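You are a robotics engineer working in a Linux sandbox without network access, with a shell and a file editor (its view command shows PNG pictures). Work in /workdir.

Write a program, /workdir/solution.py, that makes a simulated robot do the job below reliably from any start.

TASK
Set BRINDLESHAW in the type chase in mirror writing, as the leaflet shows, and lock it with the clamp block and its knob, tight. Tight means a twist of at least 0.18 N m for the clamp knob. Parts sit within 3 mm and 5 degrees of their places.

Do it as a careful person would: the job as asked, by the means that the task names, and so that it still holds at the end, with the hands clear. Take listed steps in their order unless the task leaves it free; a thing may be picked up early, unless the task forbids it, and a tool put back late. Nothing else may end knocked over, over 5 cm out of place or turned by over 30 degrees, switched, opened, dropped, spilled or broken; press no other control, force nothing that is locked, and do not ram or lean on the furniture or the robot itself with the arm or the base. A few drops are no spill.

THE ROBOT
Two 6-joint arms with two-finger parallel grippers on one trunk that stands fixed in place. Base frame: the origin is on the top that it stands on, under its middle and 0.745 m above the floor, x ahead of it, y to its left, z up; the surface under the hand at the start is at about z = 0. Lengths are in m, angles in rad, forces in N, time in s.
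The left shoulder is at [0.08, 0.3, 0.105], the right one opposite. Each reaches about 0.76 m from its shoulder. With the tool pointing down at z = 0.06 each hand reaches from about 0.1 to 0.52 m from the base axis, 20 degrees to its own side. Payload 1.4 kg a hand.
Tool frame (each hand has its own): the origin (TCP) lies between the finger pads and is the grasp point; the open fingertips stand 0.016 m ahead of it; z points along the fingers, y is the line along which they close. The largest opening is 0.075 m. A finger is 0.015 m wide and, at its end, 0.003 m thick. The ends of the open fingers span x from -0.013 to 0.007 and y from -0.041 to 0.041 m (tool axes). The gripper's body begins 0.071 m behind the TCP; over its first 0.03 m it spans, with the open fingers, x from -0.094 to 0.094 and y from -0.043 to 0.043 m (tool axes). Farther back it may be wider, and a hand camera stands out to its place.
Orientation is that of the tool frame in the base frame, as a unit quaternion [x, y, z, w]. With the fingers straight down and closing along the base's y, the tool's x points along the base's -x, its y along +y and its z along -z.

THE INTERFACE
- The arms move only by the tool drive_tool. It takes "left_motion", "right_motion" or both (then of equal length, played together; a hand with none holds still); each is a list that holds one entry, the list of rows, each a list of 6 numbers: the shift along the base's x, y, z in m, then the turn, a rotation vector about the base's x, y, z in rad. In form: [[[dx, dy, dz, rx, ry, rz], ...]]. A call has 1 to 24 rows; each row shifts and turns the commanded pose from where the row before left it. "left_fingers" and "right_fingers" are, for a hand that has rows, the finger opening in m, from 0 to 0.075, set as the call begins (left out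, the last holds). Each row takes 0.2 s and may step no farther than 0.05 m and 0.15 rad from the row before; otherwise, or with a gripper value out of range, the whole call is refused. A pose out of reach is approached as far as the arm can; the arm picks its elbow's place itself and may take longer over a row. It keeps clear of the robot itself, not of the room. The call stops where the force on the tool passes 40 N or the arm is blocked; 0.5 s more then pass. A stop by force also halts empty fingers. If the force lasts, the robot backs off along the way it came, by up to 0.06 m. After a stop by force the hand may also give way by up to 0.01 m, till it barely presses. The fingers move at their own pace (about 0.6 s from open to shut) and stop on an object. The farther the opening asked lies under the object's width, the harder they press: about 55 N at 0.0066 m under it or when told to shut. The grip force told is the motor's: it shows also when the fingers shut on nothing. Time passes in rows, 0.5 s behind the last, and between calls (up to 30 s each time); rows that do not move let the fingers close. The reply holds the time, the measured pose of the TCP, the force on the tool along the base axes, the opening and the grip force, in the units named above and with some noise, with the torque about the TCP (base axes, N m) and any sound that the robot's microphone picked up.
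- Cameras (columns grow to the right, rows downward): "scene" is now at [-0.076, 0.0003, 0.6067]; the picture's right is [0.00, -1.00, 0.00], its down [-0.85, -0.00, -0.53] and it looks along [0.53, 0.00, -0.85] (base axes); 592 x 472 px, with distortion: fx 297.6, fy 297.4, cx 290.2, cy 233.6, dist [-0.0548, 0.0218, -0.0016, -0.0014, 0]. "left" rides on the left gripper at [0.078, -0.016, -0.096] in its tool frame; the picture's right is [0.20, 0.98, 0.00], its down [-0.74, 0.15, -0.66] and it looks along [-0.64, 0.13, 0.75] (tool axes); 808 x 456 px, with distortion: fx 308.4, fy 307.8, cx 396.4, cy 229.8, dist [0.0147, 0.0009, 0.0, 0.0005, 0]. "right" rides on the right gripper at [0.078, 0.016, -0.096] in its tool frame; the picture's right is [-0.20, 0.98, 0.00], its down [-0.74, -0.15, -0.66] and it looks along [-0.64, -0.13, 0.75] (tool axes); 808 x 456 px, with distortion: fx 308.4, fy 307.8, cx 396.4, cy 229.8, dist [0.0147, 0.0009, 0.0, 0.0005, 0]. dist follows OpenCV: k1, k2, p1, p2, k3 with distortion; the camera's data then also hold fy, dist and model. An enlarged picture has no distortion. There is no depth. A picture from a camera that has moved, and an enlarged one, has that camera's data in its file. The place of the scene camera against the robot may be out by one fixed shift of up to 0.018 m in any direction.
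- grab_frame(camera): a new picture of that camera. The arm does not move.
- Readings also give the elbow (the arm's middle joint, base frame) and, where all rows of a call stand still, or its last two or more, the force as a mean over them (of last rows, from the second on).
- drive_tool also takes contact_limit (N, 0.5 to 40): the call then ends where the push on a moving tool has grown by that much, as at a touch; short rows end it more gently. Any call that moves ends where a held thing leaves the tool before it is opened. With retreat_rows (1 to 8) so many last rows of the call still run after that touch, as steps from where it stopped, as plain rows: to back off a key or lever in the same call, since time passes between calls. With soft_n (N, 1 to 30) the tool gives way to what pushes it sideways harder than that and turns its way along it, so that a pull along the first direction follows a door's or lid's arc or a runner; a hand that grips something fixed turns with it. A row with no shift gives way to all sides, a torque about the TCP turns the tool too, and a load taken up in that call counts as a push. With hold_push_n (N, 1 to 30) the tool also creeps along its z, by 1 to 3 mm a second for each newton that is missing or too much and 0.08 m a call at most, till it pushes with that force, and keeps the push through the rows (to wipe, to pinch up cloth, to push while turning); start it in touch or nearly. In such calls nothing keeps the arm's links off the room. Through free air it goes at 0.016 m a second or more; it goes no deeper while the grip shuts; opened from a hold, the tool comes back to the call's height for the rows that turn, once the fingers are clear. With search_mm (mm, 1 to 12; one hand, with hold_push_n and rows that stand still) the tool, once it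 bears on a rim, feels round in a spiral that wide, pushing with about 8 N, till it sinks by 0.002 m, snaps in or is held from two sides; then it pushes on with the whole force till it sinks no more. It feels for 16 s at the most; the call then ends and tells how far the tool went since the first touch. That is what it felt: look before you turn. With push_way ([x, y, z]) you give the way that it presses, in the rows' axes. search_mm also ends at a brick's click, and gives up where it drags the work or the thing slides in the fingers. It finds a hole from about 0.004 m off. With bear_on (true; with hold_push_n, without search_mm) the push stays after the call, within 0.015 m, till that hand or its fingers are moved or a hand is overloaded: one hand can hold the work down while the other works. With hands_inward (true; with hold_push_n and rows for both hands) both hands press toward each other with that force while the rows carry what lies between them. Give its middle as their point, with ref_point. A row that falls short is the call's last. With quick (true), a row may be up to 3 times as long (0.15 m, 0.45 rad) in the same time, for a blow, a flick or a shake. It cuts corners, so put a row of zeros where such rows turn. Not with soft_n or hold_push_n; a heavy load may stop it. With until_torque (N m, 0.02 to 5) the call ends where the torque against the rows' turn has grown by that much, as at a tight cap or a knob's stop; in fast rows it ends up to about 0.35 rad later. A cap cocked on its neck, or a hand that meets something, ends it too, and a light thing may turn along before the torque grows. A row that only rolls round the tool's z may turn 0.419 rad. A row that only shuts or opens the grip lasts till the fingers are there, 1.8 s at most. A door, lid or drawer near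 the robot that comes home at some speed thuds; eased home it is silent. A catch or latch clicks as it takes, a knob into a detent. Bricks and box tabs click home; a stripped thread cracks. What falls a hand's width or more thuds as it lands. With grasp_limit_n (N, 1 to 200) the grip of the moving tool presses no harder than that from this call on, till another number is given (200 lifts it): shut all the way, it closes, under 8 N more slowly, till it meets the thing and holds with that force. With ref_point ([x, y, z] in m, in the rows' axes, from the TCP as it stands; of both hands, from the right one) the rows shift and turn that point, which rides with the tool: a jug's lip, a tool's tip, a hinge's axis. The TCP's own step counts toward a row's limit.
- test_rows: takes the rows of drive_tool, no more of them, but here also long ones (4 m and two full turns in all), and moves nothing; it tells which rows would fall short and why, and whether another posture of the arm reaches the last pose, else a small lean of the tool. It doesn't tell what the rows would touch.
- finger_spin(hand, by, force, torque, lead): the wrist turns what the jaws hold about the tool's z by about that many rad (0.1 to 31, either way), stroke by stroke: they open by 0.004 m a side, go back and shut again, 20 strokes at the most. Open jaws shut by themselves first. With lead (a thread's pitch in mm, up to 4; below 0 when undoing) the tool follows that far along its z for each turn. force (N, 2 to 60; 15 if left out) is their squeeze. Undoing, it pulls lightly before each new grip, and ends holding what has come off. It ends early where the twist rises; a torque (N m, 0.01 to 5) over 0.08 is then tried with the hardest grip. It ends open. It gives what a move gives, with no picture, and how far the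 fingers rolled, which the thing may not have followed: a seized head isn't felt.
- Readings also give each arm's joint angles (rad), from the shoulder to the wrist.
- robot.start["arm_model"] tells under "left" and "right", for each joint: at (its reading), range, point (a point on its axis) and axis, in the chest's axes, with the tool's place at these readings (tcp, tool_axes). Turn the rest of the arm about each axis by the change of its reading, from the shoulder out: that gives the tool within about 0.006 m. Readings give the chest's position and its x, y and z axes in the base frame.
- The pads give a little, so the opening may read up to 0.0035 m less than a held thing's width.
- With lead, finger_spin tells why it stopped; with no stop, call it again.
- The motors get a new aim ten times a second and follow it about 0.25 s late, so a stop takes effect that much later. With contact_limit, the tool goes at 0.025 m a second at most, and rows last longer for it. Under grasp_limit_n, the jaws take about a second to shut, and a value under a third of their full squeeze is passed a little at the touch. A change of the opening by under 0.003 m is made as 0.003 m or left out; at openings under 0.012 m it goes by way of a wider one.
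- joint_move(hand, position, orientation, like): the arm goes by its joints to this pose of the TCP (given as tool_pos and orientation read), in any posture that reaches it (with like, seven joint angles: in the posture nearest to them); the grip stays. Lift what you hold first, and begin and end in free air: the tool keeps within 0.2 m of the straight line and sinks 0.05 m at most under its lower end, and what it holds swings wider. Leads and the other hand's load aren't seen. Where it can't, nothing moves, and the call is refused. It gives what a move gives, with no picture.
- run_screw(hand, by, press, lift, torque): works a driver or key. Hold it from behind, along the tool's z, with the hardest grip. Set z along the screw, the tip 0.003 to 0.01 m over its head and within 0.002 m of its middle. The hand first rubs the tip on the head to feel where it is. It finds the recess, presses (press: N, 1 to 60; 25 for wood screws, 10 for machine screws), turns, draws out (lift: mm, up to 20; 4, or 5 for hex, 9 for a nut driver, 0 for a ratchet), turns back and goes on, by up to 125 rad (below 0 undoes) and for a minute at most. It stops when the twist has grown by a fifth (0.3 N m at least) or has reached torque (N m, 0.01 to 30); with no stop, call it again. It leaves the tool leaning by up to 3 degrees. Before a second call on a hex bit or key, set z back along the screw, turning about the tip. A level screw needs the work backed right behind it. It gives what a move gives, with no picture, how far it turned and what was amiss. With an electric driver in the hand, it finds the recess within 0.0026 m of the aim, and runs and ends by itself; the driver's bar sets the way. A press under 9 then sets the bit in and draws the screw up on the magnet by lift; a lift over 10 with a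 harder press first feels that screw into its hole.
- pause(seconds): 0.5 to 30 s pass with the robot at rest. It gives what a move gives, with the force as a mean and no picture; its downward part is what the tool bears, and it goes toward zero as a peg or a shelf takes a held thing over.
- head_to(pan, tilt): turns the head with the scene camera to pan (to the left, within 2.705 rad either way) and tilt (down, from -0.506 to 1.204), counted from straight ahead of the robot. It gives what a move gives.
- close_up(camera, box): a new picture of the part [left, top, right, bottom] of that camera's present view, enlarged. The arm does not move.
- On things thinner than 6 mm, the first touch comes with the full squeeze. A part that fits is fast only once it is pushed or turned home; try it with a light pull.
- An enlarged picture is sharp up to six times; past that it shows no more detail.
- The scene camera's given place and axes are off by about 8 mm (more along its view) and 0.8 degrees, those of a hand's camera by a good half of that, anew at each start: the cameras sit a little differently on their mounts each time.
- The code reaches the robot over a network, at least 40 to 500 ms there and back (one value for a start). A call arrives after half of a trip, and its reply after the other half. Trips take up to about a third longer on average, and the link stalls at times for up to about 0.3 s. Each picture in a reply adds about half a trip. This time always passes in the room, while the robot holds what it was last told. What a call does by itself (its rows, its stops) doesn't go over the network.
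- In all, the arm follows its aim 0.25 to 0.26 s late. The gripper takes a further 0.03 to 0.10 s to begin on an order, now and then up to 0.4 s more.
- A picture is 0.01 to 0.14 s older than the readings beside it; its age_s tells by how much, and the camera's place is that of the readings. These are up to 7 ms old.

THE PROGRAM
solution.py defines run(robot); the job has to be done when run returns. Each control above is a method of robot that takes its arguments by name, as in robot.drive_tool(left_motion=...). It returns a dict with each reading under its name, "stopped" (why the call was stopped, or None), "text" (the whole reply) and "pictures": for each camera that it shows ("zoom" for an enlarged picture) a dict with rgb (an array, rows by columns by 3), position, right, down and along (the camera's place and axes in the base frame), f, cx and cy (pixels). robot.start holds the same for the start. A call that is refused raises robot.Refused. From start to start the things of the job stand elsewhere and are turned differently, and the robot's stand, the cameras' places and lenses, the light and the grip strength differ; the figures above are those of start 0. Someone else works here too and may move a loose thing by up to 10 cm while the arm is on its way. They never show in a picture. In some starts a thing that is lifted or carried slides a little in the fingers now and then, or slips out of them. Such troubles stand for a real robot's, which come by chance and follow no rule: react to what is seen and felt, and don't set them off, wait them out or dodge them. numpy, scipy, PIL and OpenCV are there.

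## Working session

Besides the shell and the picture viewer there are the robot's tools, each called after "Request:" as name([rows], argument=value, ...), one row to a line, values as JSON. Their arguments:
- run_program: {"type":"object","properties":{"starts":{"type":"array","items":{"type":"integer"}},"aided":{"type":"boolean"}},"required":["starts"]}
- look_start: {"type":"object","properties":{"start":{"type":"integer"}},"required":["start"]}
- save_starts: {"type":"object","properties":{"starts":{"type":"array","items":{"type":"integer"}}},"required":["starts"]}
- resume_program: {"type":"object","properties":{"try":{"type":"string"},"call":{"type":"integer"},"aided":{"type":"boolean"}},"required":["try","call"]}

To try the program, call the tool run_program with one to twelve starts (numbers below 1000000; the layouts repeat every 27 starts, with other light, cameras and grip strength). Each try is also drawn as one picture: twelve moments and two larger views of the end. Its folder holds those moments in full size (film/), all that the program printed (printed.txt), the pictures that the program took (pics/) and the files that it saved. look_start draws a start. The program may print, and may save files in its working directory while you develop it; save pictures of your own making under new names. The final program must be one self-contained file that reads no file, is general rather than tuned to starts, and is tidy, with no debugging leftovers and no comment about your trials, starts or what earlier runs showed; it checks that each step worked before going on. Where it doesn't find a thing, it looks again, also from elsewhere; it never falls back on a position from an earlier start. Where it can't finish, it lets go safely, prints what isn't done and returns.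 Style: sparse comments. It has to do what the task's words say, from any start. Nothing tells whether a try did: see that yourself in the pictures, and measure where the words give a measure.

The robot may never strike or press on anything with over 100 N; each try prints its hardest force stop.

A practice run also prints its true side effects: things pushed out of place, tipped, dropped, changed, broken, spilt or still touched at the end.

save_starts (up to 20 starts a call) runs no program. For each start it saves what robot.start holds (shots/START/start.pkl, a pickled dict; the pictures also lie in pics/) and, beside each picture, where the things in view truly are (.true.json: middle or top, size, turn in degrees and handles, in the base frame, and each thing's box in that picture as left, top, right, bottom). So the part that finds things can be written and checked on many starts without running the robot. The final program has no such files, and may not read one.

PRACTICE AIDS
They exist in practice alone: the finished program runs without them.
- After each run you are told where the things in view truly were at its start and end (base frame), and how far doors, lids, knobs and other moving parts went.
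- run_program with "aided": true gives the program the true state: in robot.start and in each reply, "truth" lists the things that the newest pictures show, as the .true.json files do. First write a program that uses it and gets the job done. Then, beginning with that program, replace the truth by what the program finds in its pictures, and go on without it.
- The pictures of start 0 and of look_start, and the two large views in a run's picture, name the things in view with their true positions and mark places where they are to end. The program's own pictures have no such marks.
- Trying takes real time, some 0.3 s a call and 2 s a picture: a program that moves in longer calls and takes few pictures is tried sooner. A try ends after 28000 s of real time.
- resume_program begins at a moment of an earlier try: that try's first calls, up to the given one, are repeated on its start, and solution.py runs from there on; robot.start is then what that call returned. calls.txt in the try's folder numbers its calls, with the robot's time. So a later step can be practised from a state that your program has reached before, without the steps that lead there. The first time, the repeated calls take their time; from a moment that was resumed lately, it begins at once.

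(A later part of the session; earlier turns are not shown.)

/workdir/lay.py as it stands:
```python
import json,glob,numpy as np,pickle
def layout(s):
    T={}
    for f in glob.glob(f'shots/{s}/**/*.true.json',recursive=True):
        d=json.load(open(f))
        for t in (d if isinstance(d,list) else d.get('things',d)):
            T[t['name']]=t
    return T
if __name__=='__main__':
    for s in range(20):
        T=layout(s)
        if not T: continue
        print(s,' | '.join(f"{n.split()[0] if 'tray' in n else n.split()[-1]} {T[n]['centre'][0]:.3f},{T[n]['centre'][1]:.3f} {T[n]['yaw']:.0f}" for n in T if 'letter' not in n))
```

```bash
cd /workdir && cat src/job.py
```

```text
WORD = "BRINDLESHAW"
PARTS = (*WORD, "block", "knob")
TIGHT = 0.4
KNOB_RUN = 2 * math.pi * (STUD_TOP - FLOOR - BLOCK[2]) / PITCH
SETBACKS = Trouble, ValueError, LookupError, cv2.error
# Heading from the shoulder, roll of the hand and distance from the shoulder.
LOOKOUTS = ((0.9, 0, 0.2), (0.1, 0, 0.2), (-0.7, 0, 0.2), (0.9, -1.5, 0.32), (0.9, 1.5, 0.2), (1.7, 1.5, 0.32),
            (0.9, 0, 0.32), (-0.7, 1.5, 0.2), (-1.4, 0, 0.2), (1.7, 0, 0.2))


def place_of(name):
    """Where a part belongs, in the frame of the chase. The word starts at the end that is away from the stud."""
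    if name == "block":
        return pose((STUD_X - HOLE_X, 0, FLOOR))
    if name == "knob":
        return pose((STUD_X, 0, FLOOR + BLOCK[2]))
    k = WORD.index(name)
    play = (1.0 + 0.15 * k) * MM
    return pose((CHANNEL_END - play - sum(WIDTH[c] for c in WORD[:k]) - WIDTH[name] / 2, 0, FLOOR))


def unturned(g):
    return pose(r=(0, 0, -yaw_of(g))) @ g


def turning(at, g, first, last):
    """Tool poses that turn a knob about its axis from one heading to another."""
    return [pose(at, (0, 0, yaw)) @ g for yaw in np.linspace(first, last, int(abs(first - last) / 0.11) + 2)]


class Job(Planner):
    def __init__(self, robot):
        super().__init__(robot)
        self.tried, self.misjudged, self.turned = Counter(), Counter(), 0.0

    def go(self, arm, q, fingers=None):
        arm.reset_aim()
        steps = self.route(arm, q, max(fingers or arm.opening, 0.04))
        arm.move(steps[:-1] + [q + arm.lead(q - arm.q)] * 2, fingers=fingers)

    def travel(self, arm, t, fingers=None):
        self.park(arm.other)
        self.go(arm, arm.joints(t), fingers)

    def park(self, arm):
        q = self.rest(arm)
        if np.abs(q - arm.q).max() > 0.1:
            self.go(arm, q)

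    def tour(self, arm, lookouts):
        """Takes an arm to each of the lookouts that it can get to."""
        for heading, roll, radius in lookouts:
            t = perch(arm.name, heading, radius) @ pose(r=(0, 0, roll * SIDE[arm.name]))
            if self.can_reach(arm, t, 0.025):
                try:
                    self.travel(arm, t, None if arm.holds else 0.075)
                except Trouble:
                    continue
                yield arm

    def viewpoints(self):
        """Moves the head and the arms from one place to look from to the next."""
        for arm in sorted(self.arms, key=lambda arm: -np.abs(arm.q - self.rest(arm)).max()):
            if not arm.holds:
                arm.grip(0.075)
                yield arm
        for pans, lookouts in (((0, 0.8, -0.8), ()), ((-0.8, 0, 0.8, 1.7, -1.7), LOOKOUTS[:3]),
                               ((-0.8, 0, 0.8), LOOKOUTS[3:])):
            for pan in pans:
                self.head.turn(pan)
                yield self.head
            for arm in self.arms:
                for _ in self.tour(arm, lookouts):
                    yield arm
                    self.head.turn(SIDE[arm.name] * 0.8)
                    yield self.head
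                self.park(arm)

    def search(self, *names):
        cameras = self.viewpoints()
        while self.missing(names):
            camera = next(cameras, None)
            if not camera:
                raise NotFound("not found: " + ", ".join(sorted(self.missing(names))))
            self.scan(camera, self.missing(EVERYTHING))

    def survey(self):
        for arm in self.arms:
            arm.calibrate()
        for pan in (0, 0.8, -0.8, -1.7, -2.6, 1.7, 2.6):
            if abs(pan) < 1 or "card" not in self.world:
                self.head.turn(pan)
                self.scan(self.head, self.missing(EVERYTHING) | {"card"})
        for arm in self.arms:
            for _ in self.tour(arm, LOOKOUTS[:3]):
                if not arm.calibrated:
                    arm.calibrate()
                self.scan(arm, EVERYTHING - {"card"})
            self.park(arm)
        for pan in (-0.8, 0, 0.8):
            self.head.turn(pan)
            self.scan(self.head, self.missing(EVERYTHING) | {"card", "chase"})
            self.map_clutter(self.look(self.head))
        self.search("chase", *PARTS)

    def map_clutter(self, view):
        g = Ground(view, 0.008, 0.015)
        warm = g.tint((1, 0, -1))
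        for i, j in np.argwhere(g.seen & (warm > g.usual(warm) + 0.09)):
            xy = g.low + g.step * np.array([j, i])
            away = {name: apart(pose((*xy, 0)), t) for name, t in self.world.things().items()}
            if min(away.values(), default=1) < 0.12 and away.get("block", 1) > 0.05:
                self.clutter.append(xy)

    def spot_again(self, arm, name):
        """Looks at a thing from close by, and forgets where it was if it is not in view."""
        w = self.world
        at = apply(w[name], (0, 0, 0.015))
        if name == "chase":
            seen = self.follow(name, [self.look(arm, apply(arm.tool, (0, 0, 0.03)), 0.05), self.look(arm)], 0.005)
        elif fallen(name) or askew(w[name]) or name in self.dropped - WIDTH.keys():
            seen = self.find_fallen(arm, part_of(name), apply(w[name], size_of(name) * (0, 0, 0.5)))
            if seen and seen != name:
                raise Trouble(f"{part_of(name)} lies another way up")
        elif name in WIDTH:
            view = self.look(arm, at, 0.045)
            seen = name in self.read_letters(view, at, 0.04, set(WIDTH))
            if not seen and not any(apart(w[name], t) < 0.012 for other, t in w.things().items()
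                                    if other not in (name, "chase")):
                seen = self.follow(name, [view])
        else:
            seen = self.follow(name, [self.look(arm, at, 0.045)])
        if not seen and name not in self.scan(arm, {name}):
            w.forget(name)
            raise Trouble(f"{name} is not where it was")

    def goal(self, name):
        return self.world["chase"] @ place_of(part_of(name))

    def ways_to_set(self, name):
        """(cost, arm, grip) for all that can put a part in its place, or right a fallen one, the cheapest first."""
        if fallen(name):
            return [(cost, arm, righting_grasp(name, turn))
                    for turn, cost in ((math.pi, 0), (0, 0.3)) for arm in self.arms]
        if name != "knob":
            return self.ways_to_hold(name, self.goal(name), True)
        arcs = [(arm, lean, self.arc(arm, self.goal(name)[:3, 3], knob_grasp(0, lean)))
                for arm in self.arms for lean in KNOB_LEANS]
        return cheapest((arc[0] + abs(lean) + 0.1 * (k % 3 > 0), arm, knob_grasp(k * math.pi / 6, lean))
                        for arm, lean, arc in arcs if arc for k in range(12))

    def ranked(self, name, ways):
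        t = self.world[name]
        return cheapest((cost + self.crowding(arm, name, t, g) + 0.3 * self.tried[name, arm, g.tobytes()], arm, g)
                        for cost, arm, g in ways)

    def effort_to_take(self, arm, name, t, g):
        return self.effort(arm, t, g, self.surroundings(arm), max(width_in(name, g) + 0.011, 0.04))

    def choose(self, name):
        """The arm and the grip with which to take a part up: one that can set it, or else one to pass it on."""
        here = self.world[name]
        ways = self.ranked(name, [(cost + effort, arm, g) for cost, arm, g in self.ways_to_set(name)
                                  if (effort := self.effort_to_take(arm, name, here, g)) is not None])
        if ways and ways[0][0] < 2.5:
            note("direct", name, ways[0][1].name, round(ways[0][0], 2), rotvec(ways[0][2]))
            return ways[0][1:]
        firsts = self.ranked(name, self.ways_to_hold(name, here, False))
        for cost, arm, g in firsts[:6]:
            relay = self.relay_for(arm, *put_down(name, g))
            if relay and not (ways and ways[0][0] < cost + relay[0] + 1):
                note("relay", name, arm.name, round(cost, 2), rotvec(g), round(relay[0], 2), relay[1][:2, 3] * 1e3)
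                return arm, g
        if ways or firsts:
            return (ways or firsts)[0][1:]
        self.world.forget(name)
        raise Trouble(f"no arm can take {name}")

    def relay_for(self, arm, name, g):
        onward = self.ways_to_set(name)[:4]
        return self.relay(name, arm, g, onward, self.goal(name)[:2, 3]) if onward else None

    def reach(self, arm, name, g):
        """Brings the open fingers around a part, looking at it on the way."""
        w = self.world
        planned = w[name]

        def wanted():
            return w[name] @ pose(r=(0, 0, yaw_of(planned) - yaw_of(w[name]))) @ g if name == "knob" else w[name] @ g
        self.travel(arm, carried(planned) @ g, fingers=min(width_in(name, g) + 0.024, 0.075))
        self.spot_again(arm, name)
        if (apart(planned, w[name]) > 0.03 or np.linalg.norm(rotvec(inv(arm.tool) @ wanted())) > 0.5
                or self.effort_to_take(arm, name, wanted() @ inv(g), g) is None):
            raise Trouble(f"{name} lies elsewhere")
        above = lift(size_of(name)[2] + 0.005 - finger_reach(g, 0)[0])
        for _ in range(3):
            arm.settle(above @ wanted(), tries=2)
            if not self.follow(name, [self.look(arm, apply(w[name], (0, 0, 0.015)), 0.03)]):
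                raise Trouble(f"{name} is not under the hand")
            if apart(wanted(), arm.tool) < 0.9 * MM:
                break
        arm.line(wanted())
        note("at grasp", difference(wanted(), arm.tool, np.zeros(3)) * U, arm.sag * 1e3)
        if arm.tool[2, 3] - wanted()[2, 3] > 6 * MM:
            raise Trouble(f"the fingers do not get down around {name}")

    def pick(self, name):
        w = self.world
        arm, g = self.choose(name)
        way = name, arm, g.tobytes()
        self.tried[way] += 1
        try:
            self.reach(arm, name, g)
        except Stopped:
            self.tried[way] += 5
            raise
        # The pads may square up a part that they meet askew.
        width, slack = width_in(name, g), 0.02 * abs(g[2, 1])
        arm.grip(max(width - slack - 0.008, 0), 5)
        note("gripped", arm.opening, arm.squeeze)
        self.check_grip(arm, name, width, slack)
        t = w[name]
        w.forget(name)
        arm.holds, arm.in_hand = name, inv(arm.tool) @ t
        if 0.1 < abs(g[2, 1]) < 0.4:
            arm.in_hand = rolled(math.atan(g[2, 1] / g[2, 2])) @ arm.in_hand
        arm.in_hand[1, 3] -= apply(arm.in_hand, size_of(name) * (0, 0, 0.5))[1]
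        arm.line(carried(t) @ inv(t) @ arm.tool, 0.012)
        self.check_held(arm)
        self.dropped.discard(name)

    @staticmethod
    def check_grip(arm, name, width, slack=0.0):
        if not -4 * MM - slack < arm.opening - width < MM or arm.squeeze < 4:
            raise Trouble(f"{name} is not alone between the fingers")

    def look_at_held(self, arm):
        return self.look(arm, apply(arm.tool @ arm.in_hand, (0, 0, 0.012)), 0.03 + 0.02 * (arm.holds == "block"))

    def check_held(self, arm, view=None):
        if arm.squeeze < 10 or not self.sight_held(arm, view or self.look_at_held(arm)):
            raise Trouble(f"{arm.holds} is not seen in the hand")

    def release(self, arm, level):
        """Lets go of a part that stands on a level, and lifts the hand off it."""
        arm.relax()
        name, t = arm.holds, arm.tool @ arm.in_hand
        arm.grip(min(arm.opening + 0.01, 0.075))
        arm.holds = None
        self.remember(name, t)
        self.world.put(name, pose((*t[:2, 3], level), (0, 0, yaw_of(t))), standing(0.0025, 0.04))
        self.world.tie(name, arm)
        arm.line(lift(0.004) @ carried(t) @ inv(t) @ arm.tool, 0.01)

    def set_down(self, arm):
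        """Puts the held part on a free place, from where it can be taken another way."""
        name, g = put_down(arm.holds, inv(arm.in_hand))
        tipped = g @ arm.in_hand
        for _ in range(4):
            relay = ("chase" in self.world and self.relay_for(arm, name, g)
                     or self.relay(name, arm, g, [(0, arm, g)], arm.tool[:2, 3]))
            if not relay:
                raise Trouble(f"no place to put {name} down")
            t = relay[1]
            # The place counts as taken unless all goes well there.
            self.clutter.append(t[:2, 3])
            self.travel(arm, carried(t) @ g)
            view = self.look(arm, t[:3, 3], 0.06)
            self.hide_held(view)
            if max(self.wood_around(view, t, radius) for radius in (0.012, 0.025, 0.035)) < 0.15:
                break
        self.sight_held(arm, self.look_at_held(arm))
        down = t @ tipped @ inv(arm.in_hand)
        arm.line(lift(0.01) @ down, 0.01)
        arm.line(lift(-0.002) @ down, 0.004)
        self.clutter.pop()
        arm.holds, arm.in_hand = name, arm.in_hand @ inv(tipped)
        self.release(arm, 0)
        self.spot_again(arm, name)

    def held_in_chase(self, arm, down=False):
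        """Looks at the chase and at the held part, and tells where the part is in the chase's frame."""
        views = [self.look(arm, apply(arm.tool, (0, 0, 0.02)), 0.045), self.look(arm)]
        if down:
            self.sight_held(arm, views[0], (1,))
        else:
            self.check_held(arm, views[0])
        if not self.follow("chase", views):
            raise Trouble("the chase is not under the hand")
        note("IN CHASE", (self.felt_in_chase(arm) - place_of(arm.holds)[:3, 3]) * 1e3, arm.force)
        return self.felt_in_chase(arm)

    def tool_for(self, arm, t):
        return self.world["chase"] @ t @ inv(arm.in_hand)

    def felt_in_chase(self, arm):
        return (inv(self.world["chase"]) @ arm.tool @ arm.in_hand)[:3, 3]

    def hover(self, arm, t, tolerance):
        """Holds the part still at t in the chase's frame, within the tolerances along x and y."""
        for k in range(8):
            arm.settle(self.tool_for(arm, t), min(tolerance), 3)
            if (np.abs(self.held_in_chase(arm) - t[:3, 3])[:2] < np.add(tolerance, 0.1 * MM * k)).all():
                return
        raise Trouble(f"{arm.holds} does not come to rest over its place")

    def approach(self, arm, t):
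        self.travel(arm, self.tool_for(arm, carried(t)))
        self.spot_again(arm, "chase")
        self.check_held(arm)
        if not self.can_set(arm) or apart(self.tool_for(arm, t), arm.tool) > 0.03:
            raise Trouble(f"{arm.holds} cannot be set from here")

    def set_letter(self, arm):
        name = arm.holds
        free = min([place_of(name)[0, 3] - 2 * MM]
                   + [t[0, 3] - (WIDTH[c] + WIDTH[name]) / 2 for c, t in self.row.items()])
        self.approach(arm, pose((free, 0, FLOOR)))
        for gap in (4 * MM, 6 * MM, 9 * MM, 12 * MM):
            back = pose((free - gap, 0, FLOOR))
            self.hover(arm, lift(0.015) @ back, (2 * MM, 0.9 * MM))
            arm.line(self.tool_for(arm, lift(MM) @ back))
            if self.felt_in_chase(arm)[2] < FLOOR + 0.0055:
                break
            arm.line(lift(0.012) @ arm.tool)
        else:
            raise Trouble(f"{name} does not go into the chase")
        # A held letter is judged a little off, by an amount that goes with the arm and the way round of the grip.
        manner = arm, arm.in_hand[0, 0] > 0
        self.slide(arm, pose((-self.misjudged[manner], 0, 0)) @ place_of(name))
        felt = self.felt_in_chase(arm)[0] + self.misjudged[manner]
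        self.leave_in_chase(arm)
        seen = (inv(self.world["chase"]) @ self.world[name])[0, 3]
        self.misjudged[manner] += 0.6 * np.clip(seen - felt, -3 * MM, 3 * MM)
        note("misjudged", round(self.misjudged[manner] * 1e3, 1))

    def slide(self, arm, place):
        """Moves the held letter along the chase's floor to a place, pushing the row ahead of it if need be."""
        early, late, most = np.array((-0.7, 0.7, 9) if arm.holds == WORD[-1] else (-2.5, 1.2, 6)) * MM
        ahead, way, looked = MM, 1, False
        for _ in takewhile(lambda _: ahead < most, range(16)):
            short = place[0, 3] - self.felt_in_chase(arm)[0]
            note("slide", round(short * 1e3, 1), round(ahead * 1e3, 1), self.felt_in_chase(arm)[1:] * 1e3 - (0, 12.4), arm.force)
            if not early < short < late:
                if short * way < 0:
                    ahead, way = ahead / 2 - way * MM / 2, -way
                arm.line(self.tool_for(arm, pose((ahead, 0, MM)) @ place), 0.003)
                ahead, looked = ahead + way * 0.8 * MM, False
            elif looked:
                break
            else:
                arm.relax()
                self.held_in_chase(arm, down=True)
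                looked = True

    def leave_in_chase(self, arm):
        """Lets go of a part, and measures from above where it has come to sit."""
        w, name = self.world, arm.holds
        self.release(arm, FLOOR)
        above = arm.tool
        for shift in ((0, 0, 0.04), (-0.04, 0, 0.04), (0.02, 0, 0.01)):
            t = pose(w["chase"][:3, :3] @ shift) @ above
            arm.line(t if self.can_reach(arm, t, 0.012) else arm.tool, 0.02, fingers=0.075)
            views = [self.look(arm, apply(w[name], (0, 0, 0.02)), 0.045), self.look(arm)]
            if self.follow("chase", views) and self.follow(name, views[:1]):
                return
        w.forget(name)
        raise Trouble(f"{name} is not seen in the chase")

    def set_block(self, arm):
        place = place_of("block")
        self.approach(arm, place)
        # Depth is what the camera judges least well, so further tries go toward it and away from it.
        toward = math.copysign(MM, (inv(self.world["chase"]) @ arm.eye)[0, 3] - place[0, 3])
        for off in (0, 1.6, -1.6, 3.2, -3.2):
            place = pose((off * toward, 0, 0)) @ place_of("block")
            self.hover(arm, lift(STUD_TOP - FLOOR + 0.0045) @ place, (0.6 * MM, 0.5 * MM))
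            arm.line(self.tool_for(arm, lift(STUD_TOP - FLOOR - 0.008) @ place), 0.003)
            if self.felt_in_chase(arm)[2] < STUD_TOP - 0.003:
                break
            arm.line(lift(0.008) @ arm.tool)
        else:
            raise Trouble("the block does not go over the stud")
        arm.line(self.tool_for(arm, lift(-MM) @ place), 0.004)
        note("block down", self.felt_in_chase(arm) * 1e3)
        if self.felt_in_chase(arm)[2] > FLOOR + 0.006:
            raise Trouble("the block does not go down into the chase")
        self.leave_in_chase(arm)

    def knob_arc(self, arm, g):
        return self.arc(arm, self.goal("knob")[:3, 3], unturned(g))

    def set_knob(self, arm):
        """Starts the knob on the stud's thread."""
        _, first, last = self.knob_arc(arm, inv(arm.in_hand))

        def on_stud(height):
            turn = first - yaw_of(inv(arm.in_hand)) - yaw_of(self.world["chase"])
            return pose((STUD_X, 0, STUD_TOP + height), (0, 0, turn))

        def centred(at):
            return math.hypot(at[0] - STUD_X, at[1]) < 2.5 * MM

        def resists_pull():
            before = arm.tool[2, 3]
            arm.line(lift(0.005) @ arm.tool)
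            note("pull", round((arm.tool[2, 3] - before) * 1e3, 1), arm.force)
            return arm.tool[2, 3] - before < 2 * MM
        self.approach(arm, on_stud(0))
        for _ in range(5):
            self.hover(arm, on_stud(0.004), (0.5 * MM, 0.5 * MM))
            arm.dip(self.felt_in_chase(arm)[2] - STUD_TOP + 0.004)
            note("knob down", (self.felt_in_chase(arm) - (STUD_X, 0, STUD_TOP)) * 1e3, state())
            if centred(self.felt_in_chase(arm)):
                at = (lift(-0.002) @ arm.tool @ arm.in_hand)[:3, 3]
                arm.drive(arm.along(turning(at, unturned(inv(arm.in_hand)), first, last)), until_torque=0.35)
                arm.relax()
                if centred(self.held_in_chase(arm, down=True)) or resists_pull():
                    break
            arm.line(lift(0.008) @ arm.tool)
        else:
            raise Trouble("the knob does not go onto the stud")
        self.turned = first - last
        self.release(arm, STUD_TOP - PITCH)
        self.world.loosen("knob", [0, 0, 1.5 * MM, 0, 0, 0])

    def tighten(self):
        """Runs the knob down the stud stroke by stroke with a light grip, and then turns it tight with a hard one."""
        w, ways = self.world, self.ways_to_set("knob")
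        if not ways:
            raise Trouble("no arm can turn the knob")
        arm, g = ways[0][1], unturned(ways[0][2])
        _, first, last = self.knob_arc(arm, g)
        self.reach(arm, "knob", pose(r=(0, 0, first - yaw_of(w["knob"]))) @ g)

        def sweep(a, b):
            return arm.along(turning(w["knob"][:3, 3], g, a, b))

        def open_and_turn_back(look):
            turn = (first - last) / 2 - math.remainder(yaw_of(arm.tool) - (first + last) / 2, 2 * math.pi)
            self.turned += turn
            w["knob"][2, 3] -= PITCH * turn / (2 * math.pi)
            arm.grip(2 * KNOB_R + 0.014, 2)
            arm.move(sweep(first - turn, first))
            if look:
                w.loosen("knob", [MM, MM, MM / 2, 0, 0, 0.1])
                if not self.follow("knob", [self.look(arm, apply(w["knob"], (0, 0, 0.015)), 0.04)]):
                    raise Trouble("the knob is not on the stud")
            wanted = pose(w["knob"][:3, 3], (0, 0, first)) @ g
            note("knob", w["knob"][:3, 3] * 1e3, "miss", difference(wanted, arm.tool, np.zeros(3)) * U)
            if np.linalg.norm((wanted - arm.tool)[:3, 3]) > 2.5 * MM:
                arm.line(wanted)

        def turns_tight():
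            arm.grip(0, 6, grasp_limit_n=200)
            twists = [0.0]
            for yaw in np.arange(first, max(last, first - 0.8), -0.035):
                arm.move(sweep(yaw, yaw - 0.035)[-1:] * 2)
                twists.append(arm.twist)
                note("final", round(yaw - first, 3), arm.force, arm.twist, (arm.aim - arm.q) * 1e3, state())
                twist = np.mean(twists[-3:])
                if twist > TIGHT or len(twists) > 5 and twist < 0.13:
                    break
            return twist > TIGHT

        for stroke in takewhile(lambda _: self.turned < 2 * KNOB_RUN, range(100)):
            arm.grip(0, 6, grasp_limit_n=12)
            note("knob grip", arm.opening, arm.squeeze)
            self.check_grip(arm, "knob", 2 * KNOB_R)
            stopped = arm.drive(sweep(first, last), until_torque=0.35)
            note("stroke", stroke, bool(stopped), round(self.turned, 1), arm.force, arm.twist, state())
            firm = stopped or self.turned > KNOB_RUN - 2 * math.pi
            open_and_turn_back(firm or stroke % 4 == 0)
            if firm:
                if turns_tight():
                    arm.relax()
                    arm.grip(2 * KNOB_R + 0.014)
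                    arm.drive(arm.straight(lift(0.04) @ arm.tool, 0.01))
                    return
                open_and_turn_back(False)
        raise Trouble("the knob does not get tight")

    def can_set(self, arm):
        name, g = arm.holds, inv(arm.in_hand)
        if fallen(name) or abs(g[2, 1]) > 0.1:
            return False
        if name == "knob":
            return g[2, 2] < -0.9 and self.knob_arc(arm, g) is not None
        low, _, front = finger_reach(g, SHOULDER)
        note("grip low, front", round(low * 1e3, 1), round((size_of(name)[0] / 2 - front) * 1e3, 1))
        return (abs(g[1, 1]) > 0.9 and 8.5 * MM < low < 17 * MM and front < size_of(name)[0] / 2 + 1.2 * MM
                and self.effort(arm, self.goal(name), g, self.surroundings(arm), 0.03) is not None)

    def in_place(self, name, slack):
        """Whether a part sits at its place; the last letter has to leave room for the block."""
        miss = difference(self.goal(name), self.world[name], np.zeros(3))
        if np.linalg.norm(miss[:3]) < 0.015:
            note("SET", name, miss * U)
        if name == "knob":
            return np.linalg.norm(miss[:2]) < 7.5 * MM and miss[2] > -4 * MM and np.linalg.norm(miss[3:5]) < 0.15
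        along = (0.9 if name == WORD[-1] else 3.3) * MM + slack
        return (np.abs(miss[[0, 1, 2, 5]]) < (along, 2.5 * MM, 4 * MM, 0.08)).all()

    def recover(self):
        """Opens the hands that hold nothing, and lifts both clear of the work."""
        for arm in self.arms:
            if arm.holds and arm.squeeze < 10:
                self.dropped.add(part_of(arm.holds))
                self.remember(arm.holds, arm.tool @ arm.in_hand)
                arm.holds = None
            if not arm.holds:
                arm.grip(min(max(arm.opening + 0.01, 0.035), 0.075), grasp_limit_n=200)
            clear = 0.1 if "block" in self.row else 0.085
            if arm.tool[2, 3] < clear - 0.007:
                arm.drive(arm.straight(lift(clear - arm.tool[2, 3]) @ arm.tool, 0.01))

    def bring(self, name):
        """Takes one step after the other till a part is in its place. Tells what kept it from that, if anything."""
        w, patience, fails, trouble = self.world, 14, 0, "it does not stay in its place"
        for step in takewhile(lambda _: patience > 0, range(40)):
            try:
                self.search("chase", name)
                arm = next((arm for arm in self.arms if arm.holds), None)
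                if arm and fails < 2 and self.can_set(arm):
                    {"block": self.set_block, "knob": self.set_knob}.get(name, self.set_letter)(arm)
                elif arm:
                    self.set_down(arm)
                elif name not in w or not self.in_place(name, 0.1 * MM * min(step, 6)):
                    fails = 0
                    self.pick(self.known_as(name))
                else:
                    if name == "knob":
                        self.tighten()
                    self.row[name] = pose(((inv(w["chase"]) @ w[name])[0, 3], 0, place_of(name)[2, 3]))
                    w.forget(name)
                    return None
            except SETBACKS as error:
                note("TROUBLE", repr(error), *[__import__("traceback").format_exc()] * (not isinstance(error, Trouble)))
                trouble, fails, patience = str(error), fails + 1, patience - (4 if isinstance(error, NotFound) else 1)
                self.recover()
        return trouble

    def withdraw(self):
        """Puts down what is still held and takes the hands clear."""
        for arm in self.arms:
            with suppress(*SETBACKS):
                if arm.holds:
                    self.set_down(arm)
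            if arm.holds:
                arm.drive(arm.straight(lift(-(arm.tool @ arm.in_hand)[2, 3]) @ arm.tool), contact_limit=10)
                arm.holds = None
            self.recover()
        for arm in self.arms:
            with suppress(Trouble):
                self.park(arm)


def run(robot):
    job = Job(robot)
    try:
        job.survey()
    except SETBACKS:
        job.recover()
    for k, name in enumerate(PARTS):
        trouble = job.bring(name)
        if trouble:
            print(f"Not done: {', '.join(PARTS[k:])} ({trouble}).")
            break
    else:
        print(f"{WORD} is set and the knob is tight.")
    job.withdraw()
    devend(job)
```

```bash
cd /workdir && cat src/kin.py && cat an89.py && cat an91.py && cat an87.py
```

```text
"""Sets BRINDLESHAW in the type chase and locks it with the clamp block and its knob.

Things are found by colour and then fitted by their edges. One belief holds their poses together with the errors of the
arms and the head, and every move is corrected by what the hand's camera sees.
"""
import math
from collections import Counter, namedtuple
from contextlib import suppress
from copy import copy
from functools import lru_cache
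from itertools import islice, permutations, takewhile

import cv2
import numpy as np
from numpy.lib.stride_tricks import sliding_window_view
from scipy.ndimage import gaussian_filter1d, maximum_filter1d
from scipy.spatial.transform import Rotation

MM = 0.001
SIDE = {"left": 1.0, "right": -1.0}
SHOULDER_R, SHOULDER_Z = 0.02, 0.105
UPPER, FORE, FORE_BEND, WRIST = 0.264, 0.25224, 0.2402, 0.0739
TCP_X, TCP_Z = 0.0441, 0.1663
Q_LOW = np.array([-2.583, -1.535, 0.26, -1.535, 0.035, -2.059])
Q_HIGH = np.array([3.019, 2.059, 3.054, 1.535, 3.106, 2.059])


def rot(v):
    return cv2.Rodrigues(np.asarray(v, float))[0]


def rotvec(m):
    return Rotation.from_matrix(m[:3, :3]).as_rotvec()


def pose(p=(0, 0, 0), r=(0, 0, 0)):
    t = np.eye(4)
    t[:3, :3] = r if np.ndim(r) == 2 else rot(r)
    t[:3, 3] = p
    return t


def inv(t):
    return pose(-t[:3, :3].T @ t[:3, 3], t[:3, :3].T)


def apply(t, p):
    return np.asarray(p, float) @ t[:3, :3].T + t[:3, 3]


def chain(hand, q):
    s = SIDE[hand]
    base = pose((0.06, 0.3 * s, SHOULDER_Z), (0, 0, -s * q[0]))
    upper = base @ pose((SHOULDER_R, 0, 0), (0, q[1], 0))
    fore = upper @ pose((0, 0, UPPER), (0, q[2], 0))
    wrist = fore @ pose((-FORE * math.sin(FORE_BEND), 0, FORE * math.cos(FORE_BEND)), (0, q[3], 0))
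    swing = wrist @ pose((0, 0, WRIST), (-s * (q[4] - math.pi / 2), 0, 0))
    roll = swing @ pose(r=(0, 0, -s * q[5]))
    return base, upper, fore, wrist, swing, roll, roll @ pose((TCP_X, 0, TCP_Z))


def forward(hand, q):
    return chain(hand, q)[-1]


def inverse(hand, t):
    """The joints for a tool pose; the arm is stretched out if the pose is beyond its reach."""
    s = SIDE[hand]
    w = apply(t, (-TCP_X, 0, -TCP_Z)) - (0.06, 0.3 * s, SHOULDER_Z)
    heading = math.atan2(w[1], w[0])
    m = rot((0, 0, -heading)) @ t[:3, :3]
    pitch = math.atan2(m[0, 2], m[2, 2]) % (2 * math.pi)
    swing = -math.asin(np.clip(m[1, 2], -1, 1))
    roll = math.atan2(m[1, 0], m[1, 1])
    r = math.hypot(w[0], w[1]) - SHOULDER_R - WRIST * math.sin(pitch)
    z = w[2] - WRIST * math.cos(pitch)
    c = np.clip((r * r + z * z - UPPER ** 2 - FORE ** 2) / (2 * UPPER * FORE), -1, 1)
    bend = math.acos(c)
    lift = math.atan2(r, z) - math.atan2(FORE * math.sin(bend), UPPER + FORE * c)
    elbow = bend + FORE_BEND
    return np.array([-s * heading, lift, elbow, pitch - lift - elbow, math.pi / 2 - s * swing, -s * roll])
from offline import *
import cv2
S=[(op,t,inverse('right',t)) for op,t,way in pickle.load(open('runs/041_start0/bound.pkl','rb'))]
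R=[]
for op,t,q in S:
    own=arm_solids('right',q,op)
    obs=own[:3]+FEET+MAST
    per=np.array([[distance(points_of([own[k]]),[o]) if (k>5 or j>2) else 1 for k in range(3,12)] for j,o in enumerate(obs)])
    j,k=np.unravel_index(per.argmin(),per.shape); R.append((j,k+3,per.min()*1e3,*t[:3,3]))
R=np.array(R); names='base up1 up2 footL footR mastbase mast'.split()
for j in range(7):
    for k in range(3,12):
        s=R[(R[:,0]==j)&(R[:,1]==k)]
        if len(s): print(names[j],k,len(s),np.percentile(s[:,2],[0,10,50,90,100]).round(0))
im=np.full((800,1400,3),255,np.uint8)
for j,k,d,x,y,z in R:
    c=(0,0,255) if d>12 else (0,160,255) if d>3 else (0,160,0) if d>-8 else (255,0,0)
    cv2.circle(im,(int(700-y*1400),int(550-x*1400)),3,c,-1)
for f,l,h in FEET+MAST[:1]:
    a,b=apply(f,l),apply(f,h); cv2.rectangle(im,(int(700-a[1]*1400),int(550-a[0]*1400)),(int(700-b[1]*1400),int(550-b[0]*1400)),(0,0,0))
cv2.imwrite('v/a.png',im)
from offline import *
import cv2
S=[(op,t,inverse('right',t)) for op,t,way in pickle.load(open('runs/041_start0/bound.pkl','rb'))]
im=np.full((900,1800,3),255,np.uint8)
def px(o,p): return (int(o[0]+p[0]*2500),int(o[1]-p[1]*2500))
ax=rot((0,-0.33,0))[:,2]
for op,t,q in S:
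    own=arm_solids('right',q,op)
    P=points_of(own[6:])
    if distance(P,MAST[1:])>min(distance(P,own[:3]+FEET+MAST[:1])+0.01,0.04) or distance(points_of(own[3:6]),MAST)<0.015: continue
    a=apply(inv(t),np.outer(np.linspace(0,0.3,61),ax)+(0.0075,0,0))
    d=t[:3,:3].T@ax
    if abs(d[2])<0.85: continue
    col={0.022:(255,0,0),0.033:(200,150,0),0.045:(0,160,0),0.055:(0,160,255),0.075:(0,0,255)}[op]
    for o,z in (((450,450),-0.085),((1350,450),-0.04)):
        s=(z-a[0,2])/d[2]; p=a[0]+s*d
        cv2.circle(im,px(o,p),3,col,-1)
        cv2.line(im,px(o,p),px(o,p+0.02*d/abs(d[2])),col,1)
for o in ((450,450),(1350,450)):
    cv2.drawMarker(im,o,(0,0,0))
    for _,l,h in arm_solids('right',np.zeros(6),0.045)[6:10]: cv2.rectangle(im,px(o,l),px(o,h),(150,150,150))
cv2.imwrite('v/a.png',im)
exec(open('offline.py').read())
L=layouts()
def best(j,name,t,setting):
    if setting and name=='knob':
        w=j.ways_to_set(name)
    else: w=j.ways_to_hold(name,t,setting)
    return (round(w[0][0],1),len(w)) if w else None
for s in sorted(L)[int(sys.argv[1])::2]:
    j=make(L[s]); tight=[]
    for name in PARTS:
        if name in j.world:
            b=best(j,name,j.world[name],False)
            if not b or b[0]>0.9 or b[1]<8: tight.append((name,False,b))
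        if name in ('B','I','H','W','block','knob'):
            b=best(j,name,j.goal(name),True)
            if not b or b[0]>0.9: tight.append((name,True,b))
    for name,setting,b in tight:
        out=[]
        for a in np.arange(6)*math.pi/3:
            j=make({k:pose((0.014*math.cos(a),0.014*math.sin(a),0))@t for k,t in L[s].items()})
            c=best(j,name,j.goal(name) if setting else j.world[name],setting); out.append(c[0] if c else '-')
        print(s,name,'set' if setting else 'take',b,*out,flush=True)
```

```bash
cd /workdir && ls; cat e17.py; cat offline.py; cat an72.py
```

```text
an1.pkl
an1.py
an10.py
an11.py
an12.py
an13.py
an14.py
an15.py
an16.py
an17.py
an18.py
an19.py
an2.py
an20.py
an21.py
an22.py
an23.py
an24.py
an25.py
an26.py
an27.py
an28.py
an29.py
an3.py
an30.py
an31.py
an32.py
an33.py
an34.py
an35.py
an36.py
an37.py
an38.py
an39.py
an4.py
an40.py
an41.py
an42.py
an43.py
an44.py
an45.py
an46.py
an47.py
an48.py
an49.py
an5.py
an50.py
an51.py
an52.py
an53.py
an54.py
an55.py
an56.py
an57.py
an58.py
an59.py
an6.py
an60.py
an61.py
an62.py
an63.py
an64.py
an65.py
an66.py
an67.py
an68.py
an69.py
an7.py
an70.py
an71.py
an72.py
an73.py
an74.py
an75.py
an76.py
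an77.py
an78.py
an79.py
an8.py
an80.py
an81.py
an82.py
an83.py
an84.py
an85.py
an86.py
an87.py
an88.py
an89.py
an9.py
an90.py
an91.py
blocks.pkl
body.pkl
bound.pkl
build.sh
calib0.py
calib1.py
calib2.py
calib3.py
calib4.py
calib5.py
calib6.py
calib7.py
calib8.py
cap
cap.py
cards.pkl
dev.py
devutil.py
ed.py
fallen.pkl
feas.py
final.py
guard.pkl
lay.py
layouts.pkl
lint.py
mont.py
o0.txt
o1.txt
offline.py
pics
plot.py
replay.py
runs
shots
sol_dev020.py
sol_dev037.py
sol_dev040.py
sol_final_v8.py
sol_v2.py
solution.py
src
src_old
src_v1
src_v10a
src_v2
src_v3
src_v4
src_v5
src_v6
src_v7
src_v8
src_v9
start0
t1.py
tr.npy
v
w140.pkl
"""Planning without the simulator: ideal arms, true places."""
import pickle,sys,os,time,glob,json
import numpy as np
from lay import layout
np.set_printoptions(precision=3, suppress=True, linewidth=170)
for f in 'kin view track models solids find world sight plan job'.split():
    exec(compile(open(f'src/{f}.py').read(),f'src/{f}.py','exec'))
U=np.array([1e3]*3+[57.3]*3)
VERB=[False]
def note(*a):
    if VERB[0]: print('   ',*a)
def show(*a): pass
def check(*a): pass
GRID={'left':dict(E=(-75,27),T=(-25,27),H=(25,27),R=(75,27),A=(-50,-27),I=(0,-27),W=(50,-27)),'right':dict(S=(-75,27),D=(-25,27),L=(25,27),C=(75,27),N=(-25,-27),B=(25,-27))}
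def P(t): return pose((*t['centre'][:2],0),(0,0,math.radians(t['yaw'])))
def merged(s):
    T=layout(s)
    for d in glob.glob('runs/*_start*'):
        if int(d.split('start')[1])%27==s and os.path.exists(d+'/log.pkl'):
            first={}
            with open(d+'/log.pkl','rb') as f:
                while True:
                    try: n,name,args,r=pickle.load(f)
                    except Exception: break
                    if n>70: break
                    for t in r.get('truth') or []: first.setdefault(t['name'],t)
            for k,t in first.items(): T.setdefault(k,t)
    return T
def full(s):
    T=merged(s); out={}
    for n,k in (('type chase','chase'),('clamp block','block'),('clamp knob','knob'),('leaflet','card')):
        if n in T: out[k]=P(T[n])
    for side,g in GRID.items():
        tr=None
        for c,xy in g.items():
            n=f'letter {c.lower()} type'
            if n in T: tr=P(T[n])@pose((-xy[0]*MM,-xy[1]*MM,0))
        if tr is not None:
            for c,xy in g.items(): out[c]=tr@pose((xy[0]*MM,xy[1]*MM,0.004))
    return out
def layouts():
    if not os.path.exists('layouts.pkl'):
        pickle.dump({s:full(s) for s in range(27)},open('layouts.pkl','wb'))
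    return {s:W for s,W in pickle.load(open('layouts.pkl','rb')).items() if 'chase' in W}
class Fake:
    def __init__(s): s.start=pickle.load(open('shots/0/start.pkl','rb'))
def make(W,cls=None):
    j=(cls or Job)(Fake())
    for k,t in W.items(): j.world.put(k,t,standing(0.001,0.01))
    return j
"""Planning only: follows every part of every layout through its relays."""
exec(open('offline.py').read())
L=layouts()
for s in map(int,sys.argv[1:]):
    if s not in L: continue
    j=make(L[s]); out=[]; t0=time.time()
    for name in PARTS:
        if name not in j.world: continue
        n=0
        while n<6:
            try: arm,g=j.choose(name)
            except Trouble as e: out.append(name+'!'); break
            arm.holds,arm.in_hand=name,inv(g); j.world.forget(name)
            ok=j.can_set(arm); arm.holds=None
            if ok: break
            r=j.relay_for(arm,*put_down(name,g))
            if not r: out.append(name+'?'); break
            j.world.put(name,r[1],standing(0.001,0.01)); n+=1
        j.row[name]=place_of(name)
        out.append(name[0]+'+'*n)
    print(s,' '.join(out),round(time.time()-t0),flush=True)cat: e17.py: No such file or directory
```

```bash
cd /workdir && cat src/view.py; ls src; cat src/e17.py; cat build.sh; cat final.py
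```

```text
class View:
    """A picture, seen from where its camera is believed to be."""

    def __init__(self, pic, camera):
        self.camera = camera
        self.rgb = np.asarray(pic["rgb"], np.float32)
        self.root = np.sqrt(self.rgb + 8)
        self.h, self.w = self.rgb.shape[:2]
        self.f = np.array([pic["f"], pic.get("fy", pic["f"])])
        self.c = np.array([pic["cx"], pic["cy"]])
        self.dist = np.array(pic.get("dist", np.zeros(5)), float)
        self.hidden = np.zeros((self.h, self.w), np.float32)

    @property
    def eye(self):
        return self.camera.eye

    def pixels(self, p):
        z = np.maximum(p[..., 2], 1e-3)
        x, y = p[..., 0] / z, p[..., 1] / z
        k1, k2, p1, p2 = self.dist[:4]
        r = np.minimum(x * x + y * y, 4.0)
        g = 1 + k1 * r + k2 * r * r
        return np.stack([x * g + 2 * p1 * x * y + p2 * (r + 2 * x * x),
                         y * g + p1 * (r + 2 * y * y) + 2 * p2 * x * y], -1) * self.f + self.c

    def project(self, p):
        return self.pixels(apply(inv(self.eye), p))

    def on_level(self, uv, z):
        k = np.array([[self.f[0], 0, self.c[0]], [0, self.f[1], self.c[1]], [0, 0, 1]])
        xy = cv2.undistortPoints(np.asarray(uv, float).reshape(-1, 1, 2), k, self.dist).reshape(-1, 2)
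        eye = self.eye
        d = np.column_stack([xy, np.ones(len(xy))]) @ eye[:3, :3].T
        return eye[:3, 3] + d * ((z - eye[2, 3]) / np.minimum(d[:, 2], -1e-3))[:, None]

    def inside(self, uv, margin=0.0):
        u, v = uv[..., 0], uv[..., 1]
        return (u > margin) & (u < self.w - 1 - margin) & (v > margin) & (v < self.h - 1 - margin)

    def sample(self, uv, image):
        uv = np.clip(uv, -1e4, 1e4).astype(np.float32)
        return cv2.remap(image, uv[..., 0], uv[..., 1], cv2.INTER_LINEAR)

    def colours(self, points, blur=0.0):
        """The colours at a grid of points in the room, and which of them are in view."""
        uv = self.project(points)
        rgb = cv2.GaussianBlur(self.rgb, (0, 0), blur) if blur > 0.5 else self.rgb
        return self.sample(uv, rgb), self.inside(uv, 1) & (self.sample(uv, self.hidden) < 0.5)

    def hide(self, solids):
        uv = np.stack(np.meshgrid(np.arange(2, self.w, 5), np.arange(2, self.h, 5)), -1)
        hit = shadowed(self.on_level(uv, 0.02), self.eye[:3, 3], solids).reshape(uv.shape[:2])
        self.hidden = np.maximum(self.hidden, cv2.resize(hit.astype(np.float32), (self.w, self.h)))
devlog.py
droptest.py
droptest2.py
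droptest3.py
e1.py
e10.py
e11.py
e12.py
e13.py
e14.py
e15.py
e16.py
e17.py
e2.py
e3.py
e4.py
e5.py
e6.py
e7.py
e8.py
e9.py
exparm.py
find.py
job.py
kin.py
models.py
parts.py
plan.py
sight.py
solids.py
track.py
view.py
world.py


def run(robot):
    import pickle, re
    job = Job(robot)
    arm = job.arms[1] if job.arms[0].name == "left" else job.arms[0]
    for a in job.arms:
        job.world.value[a.name, "offset"] = np.zeros(6)
    job.park(arm.other)
    job.go(arm, arm.joints(perch("right", -0.3, 0.25, 0.14)))
    rng = np.random.default_rng(2)
    out = []

    def room(t, opening):
        q = inverse("right", t)
        if (q < Q_LOW + 0.03).any() or (q > Q_HIGH - 0.03).any() or q[2] < 0.5:
            return None
        own = arm_solids("right", q, opening)
        return distance(points_of(own[6:]), own[:3] + FEET + MAST)

    def test(ts):
        rows, before = [], arm.commanded
        for t in ts:
            rows.append(np.r_[t[:3, 3] - before[:3, 3], rotvec(t[:3, :3] @ before[:3, :3].T)].tolist())
            before = t
        try:
            text = robot.test_rows(right_motion=[rows])["text"]
        except robot.Refused:
            return 0, ""
        m = re.search(r"\(row (\d+): ([^;]*);", text)
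        return (int(m.group(1)) - 1, m.group(2)) if m else (None, "")
    for opening in (0.045, 0.022, 0.075, 0.033, 0.055):
        arm.grip(opening, 6)
        n = 0
        while n < 330:
            kind = n % 3
            centre = np.array([(0, 0), (0.06, -0.3), (0, 0) if n % 2 else (0.06, 0.3 if n % 4 else -0.3)][kind])
            a = rng.uniform(-math.pi, math.pi)
            way = np.array([math.cos(a), math.sin(a), 0])
            r = rot((0, 0, rng.uniform(-math.pi, math.pi))) @ rot((rng.uniform(-0.36, 0.36) * (rng.random() < 0.4), rng.uniform(-0.66, 0.4) * (rng.random() < 0.65), 0)) @ rot((0, math.pi, 0))
            z = rng.uniform(0.015, 0.11)
            ds = np.arange(0.26, 0.04, -0.005)
            ts = [pose((*centre, z) + d * way, r) for d in ds]
            if ts[-12][0, 3] < -0.07:
                continue
            rs = [room(t, opening) for t in ts]
            k0 = max((k for k, x in enumerate(rs) if x is not None and x > 0.035), default=None)
            if k0 is None or k0 + 8 >= len(ts) or None in rs[k0:k0 + 8]:
                continue
            try:
                steps = job.route(arm, inverse("right", ts[k0]), opening)
            except Trouble:
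                continue
            lead = [forward("right", steps[int(k)]) for k in np.linspace(0, len(steps) - 1, 9)[1:]]
            line = [pose(-way * 0.005 * k) @ ts[k0] for k in range(1, 17)]
            k, why = test(lead + line)
            n += 1
            if k is None or k < 8 or "body" not in why:
                continue
            fine = [pose(way * d) @ line[k - 8] for d in np.linspace(0.005, 0, 11)]
            j, why = test(lead + fine)
            if j is not None and j >= 8 and "body" in why:
                out.append((opening, fine[j - 8], way))
        pickle.dump(out, open("bound.pkl", "wb"))
    print(len(out))
#!/bin/sh
cd /workdir/src && cat kin.py view.py track.py models.py solids.py find.py world.py sight.py "$@" devlog.py > ../solution.py && cd .. && python3 -c "import ast;ast.parse(open('solution.py').read())"
"""Builds the delivered file: the sources without the development notes."""
import re,ast,sys
src=''.join(open(f'/workdir/src/{f}.py').read() for f in 'kin view track models solids find world sight plan job'.split())
lines=src.split('\n')
tree=ast.parse(src); drop=set()
def dev(n): return isinstance(n,ast.Expr) and isinstance(n.value,ast.Call) and getattr(n.value.func,'id','') in ('note','show','check','devend')
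for n in ast.walk(tree):
    if dev(n) or isinstance(n,ast.If) and not n.orelse and all(map(dev,n.body)):
        drop|=set(range(n.lineno-1,n.end_lineno))
out='\n'.join(l for k,l in enumerate(lines) if k not in drop)
ast.parse(out)
assert not re.search(r'\b(note|show|check|devend|state)\(|\bLOG\b|\* U\b',out)
open(sys.argv[1] if len(sys.argv)>1 else '/workdir/solution.py','w').write(out)
print(len(out.split('\n')),'lines; longest',max(map(len,out.split('\n'))))
```

```bash
cd /workdir && cat src/track.py; python3 final.py
```

```text
# Edge samples are rows of (point, tangent, colour change to the tangent's left; zeros for any change).
def edge(a, b, step, change=(0, 0, 0), trim=0.0008):
    a, b = np.asarray(a, float), np.asarray(b, float)
    length = np.linalg.norm(b - a)
    n = max(int((length - 2 * trim) / step), 0) + 1
    way = (b - a) / length
    s = (np.arange(n) + 0.5) / n * (length - 2 * trim) + trim
    return np.column_stack([a + s[:, None] * way, np.tile(np.r_[way, change], (n, 1))])


def shadowed(points, eye, boxes):
    hit = np.zeros(len(points), bool)
    for frame, low, high in boxes:
        back = inv(frame)
        p = apply(back, points)
        d = apply(back, eye) - p
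        d[np.abs(d) < 1e-9] = 1e-9
        a, b = (np.asarray(low) - p) / d, (np.asarray(high) - p) / d
        near, far = np.minimum(a, b).max(1), np.maximum(a, b).min(1)
        hit |= (near < far) & (far > 0) & (far < 1)
    return hit


def shifted(t, d, pivot):
    """The pose t after a small shift and turn d, in its own axes and about pivot."""
    m = rot(d[3:])
    return t @ pose(d[:3] + pivot - m @ pivot, m)


def difference(a, b, pivot):
    d = inv(a) @ b
    return np.r_[apply(d, pivot) - pivot, rotvec(d)]


class Scan:
    """Edge strength across each model edge, and how the edges move with the pose."""
    STEP, GRAIN = 0.5, 0.06

    def __init__(self, view, model, t, pivot, cov, widest):
        seen = inv(view.eye) @ t
        e = model(inv(seen)[:3, 3])
        p = apply(seen, e[:, :3])
        uv = view.pixels(p)
        keep = view.inside(uv, 4) & (p[:, 2] > 0.03)
        if keep.any():
            keep &= view.sample(uv[None], view.hidden)[0] < 0.5
        e, p, uv = e[keep], p[keep], uv[keep]
        self.count, self.crosswise = len(e), np.abs(e[:, 3]) < 0.9
        if not self.count:
            return
        grad = np.stack([view.pixels(p + 1e-5 * seen[:3, k]) - uv for k in range(3)], -1) / 1e-5
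        along = np.einsum("nik,nk->ni", grad, e[:, 3:6])
        along /= np.linalg.norm(along, axis=1, keepdims=True) + 1e-9
        self.normal = np.column_stack([along[:, 1], -along[:, 0]])
        g = np.einsum("ni,nik->nk", self.normal, grad)
        self.jac = np.column_stack([g, np.cross(e[:, :3] - pivot, g)])
        self.scale = np.median(np.linalg.norm(g, axis=1))
        spread = np.sqrt(np.einsum("ni,ij,nj->n", self.jac, cov, self.jac))
        self.half = int(np.clip(3 * np.percentile(spread, 97), 3, widest) / self.STEP) + 4
        s = np.arange(-self.half, self.half + 1) * self.STEP
        line = uv[:, None] + self.normal[:, None] * s[:, None]
        colour = sum(view.sample(line + along[:, None] * k, view.root) for k in (-1.5, 0, 1.5)) / 3
        change = gaussian_filter1d(colour, 1.6, axis=1, order=1, mode="nearest") / self.STEP
        signed = np.maximum(np.einsum("nsc,nc->ns", change, e[:, 6:9]), 0)
        strength = np.where(e[:, 6:9].any(1)[:, None], signed, np.linalg.norm(change, axis=2) / 1.7)
        shown = view.inside(line, 2) & (view.sample(line, view.hidden) < 0.5)
        a, b, c = strength[:, :-2], strength[:, 1:-1], strength[:, 2:]
        self.peak = np.where((b > a) & (b >= c) & shown[:, 1:-1], b * b / (b * b + self.GRAIN ** 2), 0)
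        self.peak[self.peak < 0.25] = 0
        self.offset = s[1:-1] + self.STEP * 0.5 * (a - c) / np.minimum(a - 2 * b + c, -1e-6)
        self.peak *= np.sqrt(b / (maximum_filter1d(b, 11, axis=1) + 1e-6))

    def field(self, blur):
        s = (np.arange(self.peak.shape[1]) - self.half + 1) * self.STEP
        out = np.zeros_like(self.peak)
        rows = np.arange(self.count)
        for j in np.argsort(-self.peak, axis=1)[:, :8].T:
            bump = np.exp(-0.5 * ((s - self.offset[rows, j][:, None]) / blur) ** 2)
            out = np.maximum(out, self.peak[rows, j][:, None] * bump)
        return out

    def score(self, field, d):
        j = np.rint(d @ self.jac.T / self.STEP).astype(int) + self.half - 1
        return field[np.arange(self.count), np.clip(j, 0, field.shape[1] - 1)].sum(1)

    def match(self, d, blur):
        miss = self.offset - (self.jac @ d)[:, None]
        w = self.peak * np.exp(-0.5 * np.minimum((miss / blur) ** 2, 60))
        j = w.argmax(1)
        rows = np.arange(self.count)
        return miss[rows, j], w[rows, j]


# Support is the share of the edges that were found; ends is that share of those which cross the model's x.
Fit = namedtuple("Fit", "pose info pull support ends count")


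def track(views, model, t, cov, pivot=(0, 0, 0), widest=30, rounds=3):
    """Fits a model's edges to pictures, from the pose t with covariance cov."""
    pivot = np.asarray(pivot, float)
    rng = np.random.default_rng(0)
    first, prior, open_cov = t, np.linalg.inv(cov), cov
    for turn in range(rounds):
        scans = [s for s in (Scan(v, model, t, pivot, open_cov, widest) for v in views) if s.count]
        count = sum(s.count for s in scans)
        if count < 8:
            return Fit(first, np.zeros((6, 6)), np.zeros(6), 0.0, 0.0, count)
        gone = difference(first, t, pivot)
        worth = min(1.0, 40 / count)
        best, cloud = np.zeros(6), open_cov
        for _ in range(7):
            spread = np.median(np.concatenate([np.einsum("ni,ij,nj->n", s.jac, cloud, s.jac) for s in scans])) ** 0.5
            if spread < 0.7:
                break
            d = best + rng.standard_normal((700, 6)) @ np.linalg.cholesky(cloud).T
            d[0] = best
            value = worth * sum(s.score(s.field(max(0.9, 0.35 * spread)), d) for s in scans)
            value -= 0.15 * np.einsum("ni,ij,nj->n", d + gone, prior, d + gone)
            top = d[np.argsort(-value)[:30]]
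            best = top[:4].mean(0)
            cloud = 0.85 * (top - best).T @ (top - best) / len(top) + 0.1 * cloud
        if turn < rounds - 1:
            fields = [s.field(1.0) for s in scans]
            steps = np.linspace(-3, 3, 121)[:, None]
            for way in np.diag(np.sqrt(np.diag(open_cov))):
                d = best + steps * way
                value = worth * sum(s.score(f, d) for s, f in zip(scans, fields))
                best = d[np.argmax(value - 0.15 * np.einsum("ni,ij,nj->n", d + gone, prior, d + gone))]
        for blur in (2.0, 1.5, 1.2, 1.0, 0.8, 0.8):
            info, pull = np.zeros((6, 6)), np.zeros(6)
            for s in scans:
                miss, w = s.match(best, blur)
                info += (s.jac.T * w) @ s.jac * worth / 0.25
                pull += s.jac.T @ (w * miss) * worth / 0.25
            best = best + np.linalg.solve(info + prior, pull - prior @ (best + gone))
        t = shifted(t, best, pivot)
        open_cov = np.linalg.inv(info / 300 + prior) + 0.15 * np.diag(np.diag(cov)) * (turn == 0)
    found = np.concatenate([s.match(best, math.hypot(0.8, 0.15 * MM * s.scale))[1] for s in scans])
    ends = found[np.concatenate([s.crosswise for s in scans])]
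    return Fit(t, info, prior @ difference(first, t, pivot), found.mean(), ends.sum() / max(len(ends), 8), count)
2271 lines; longest 120
```

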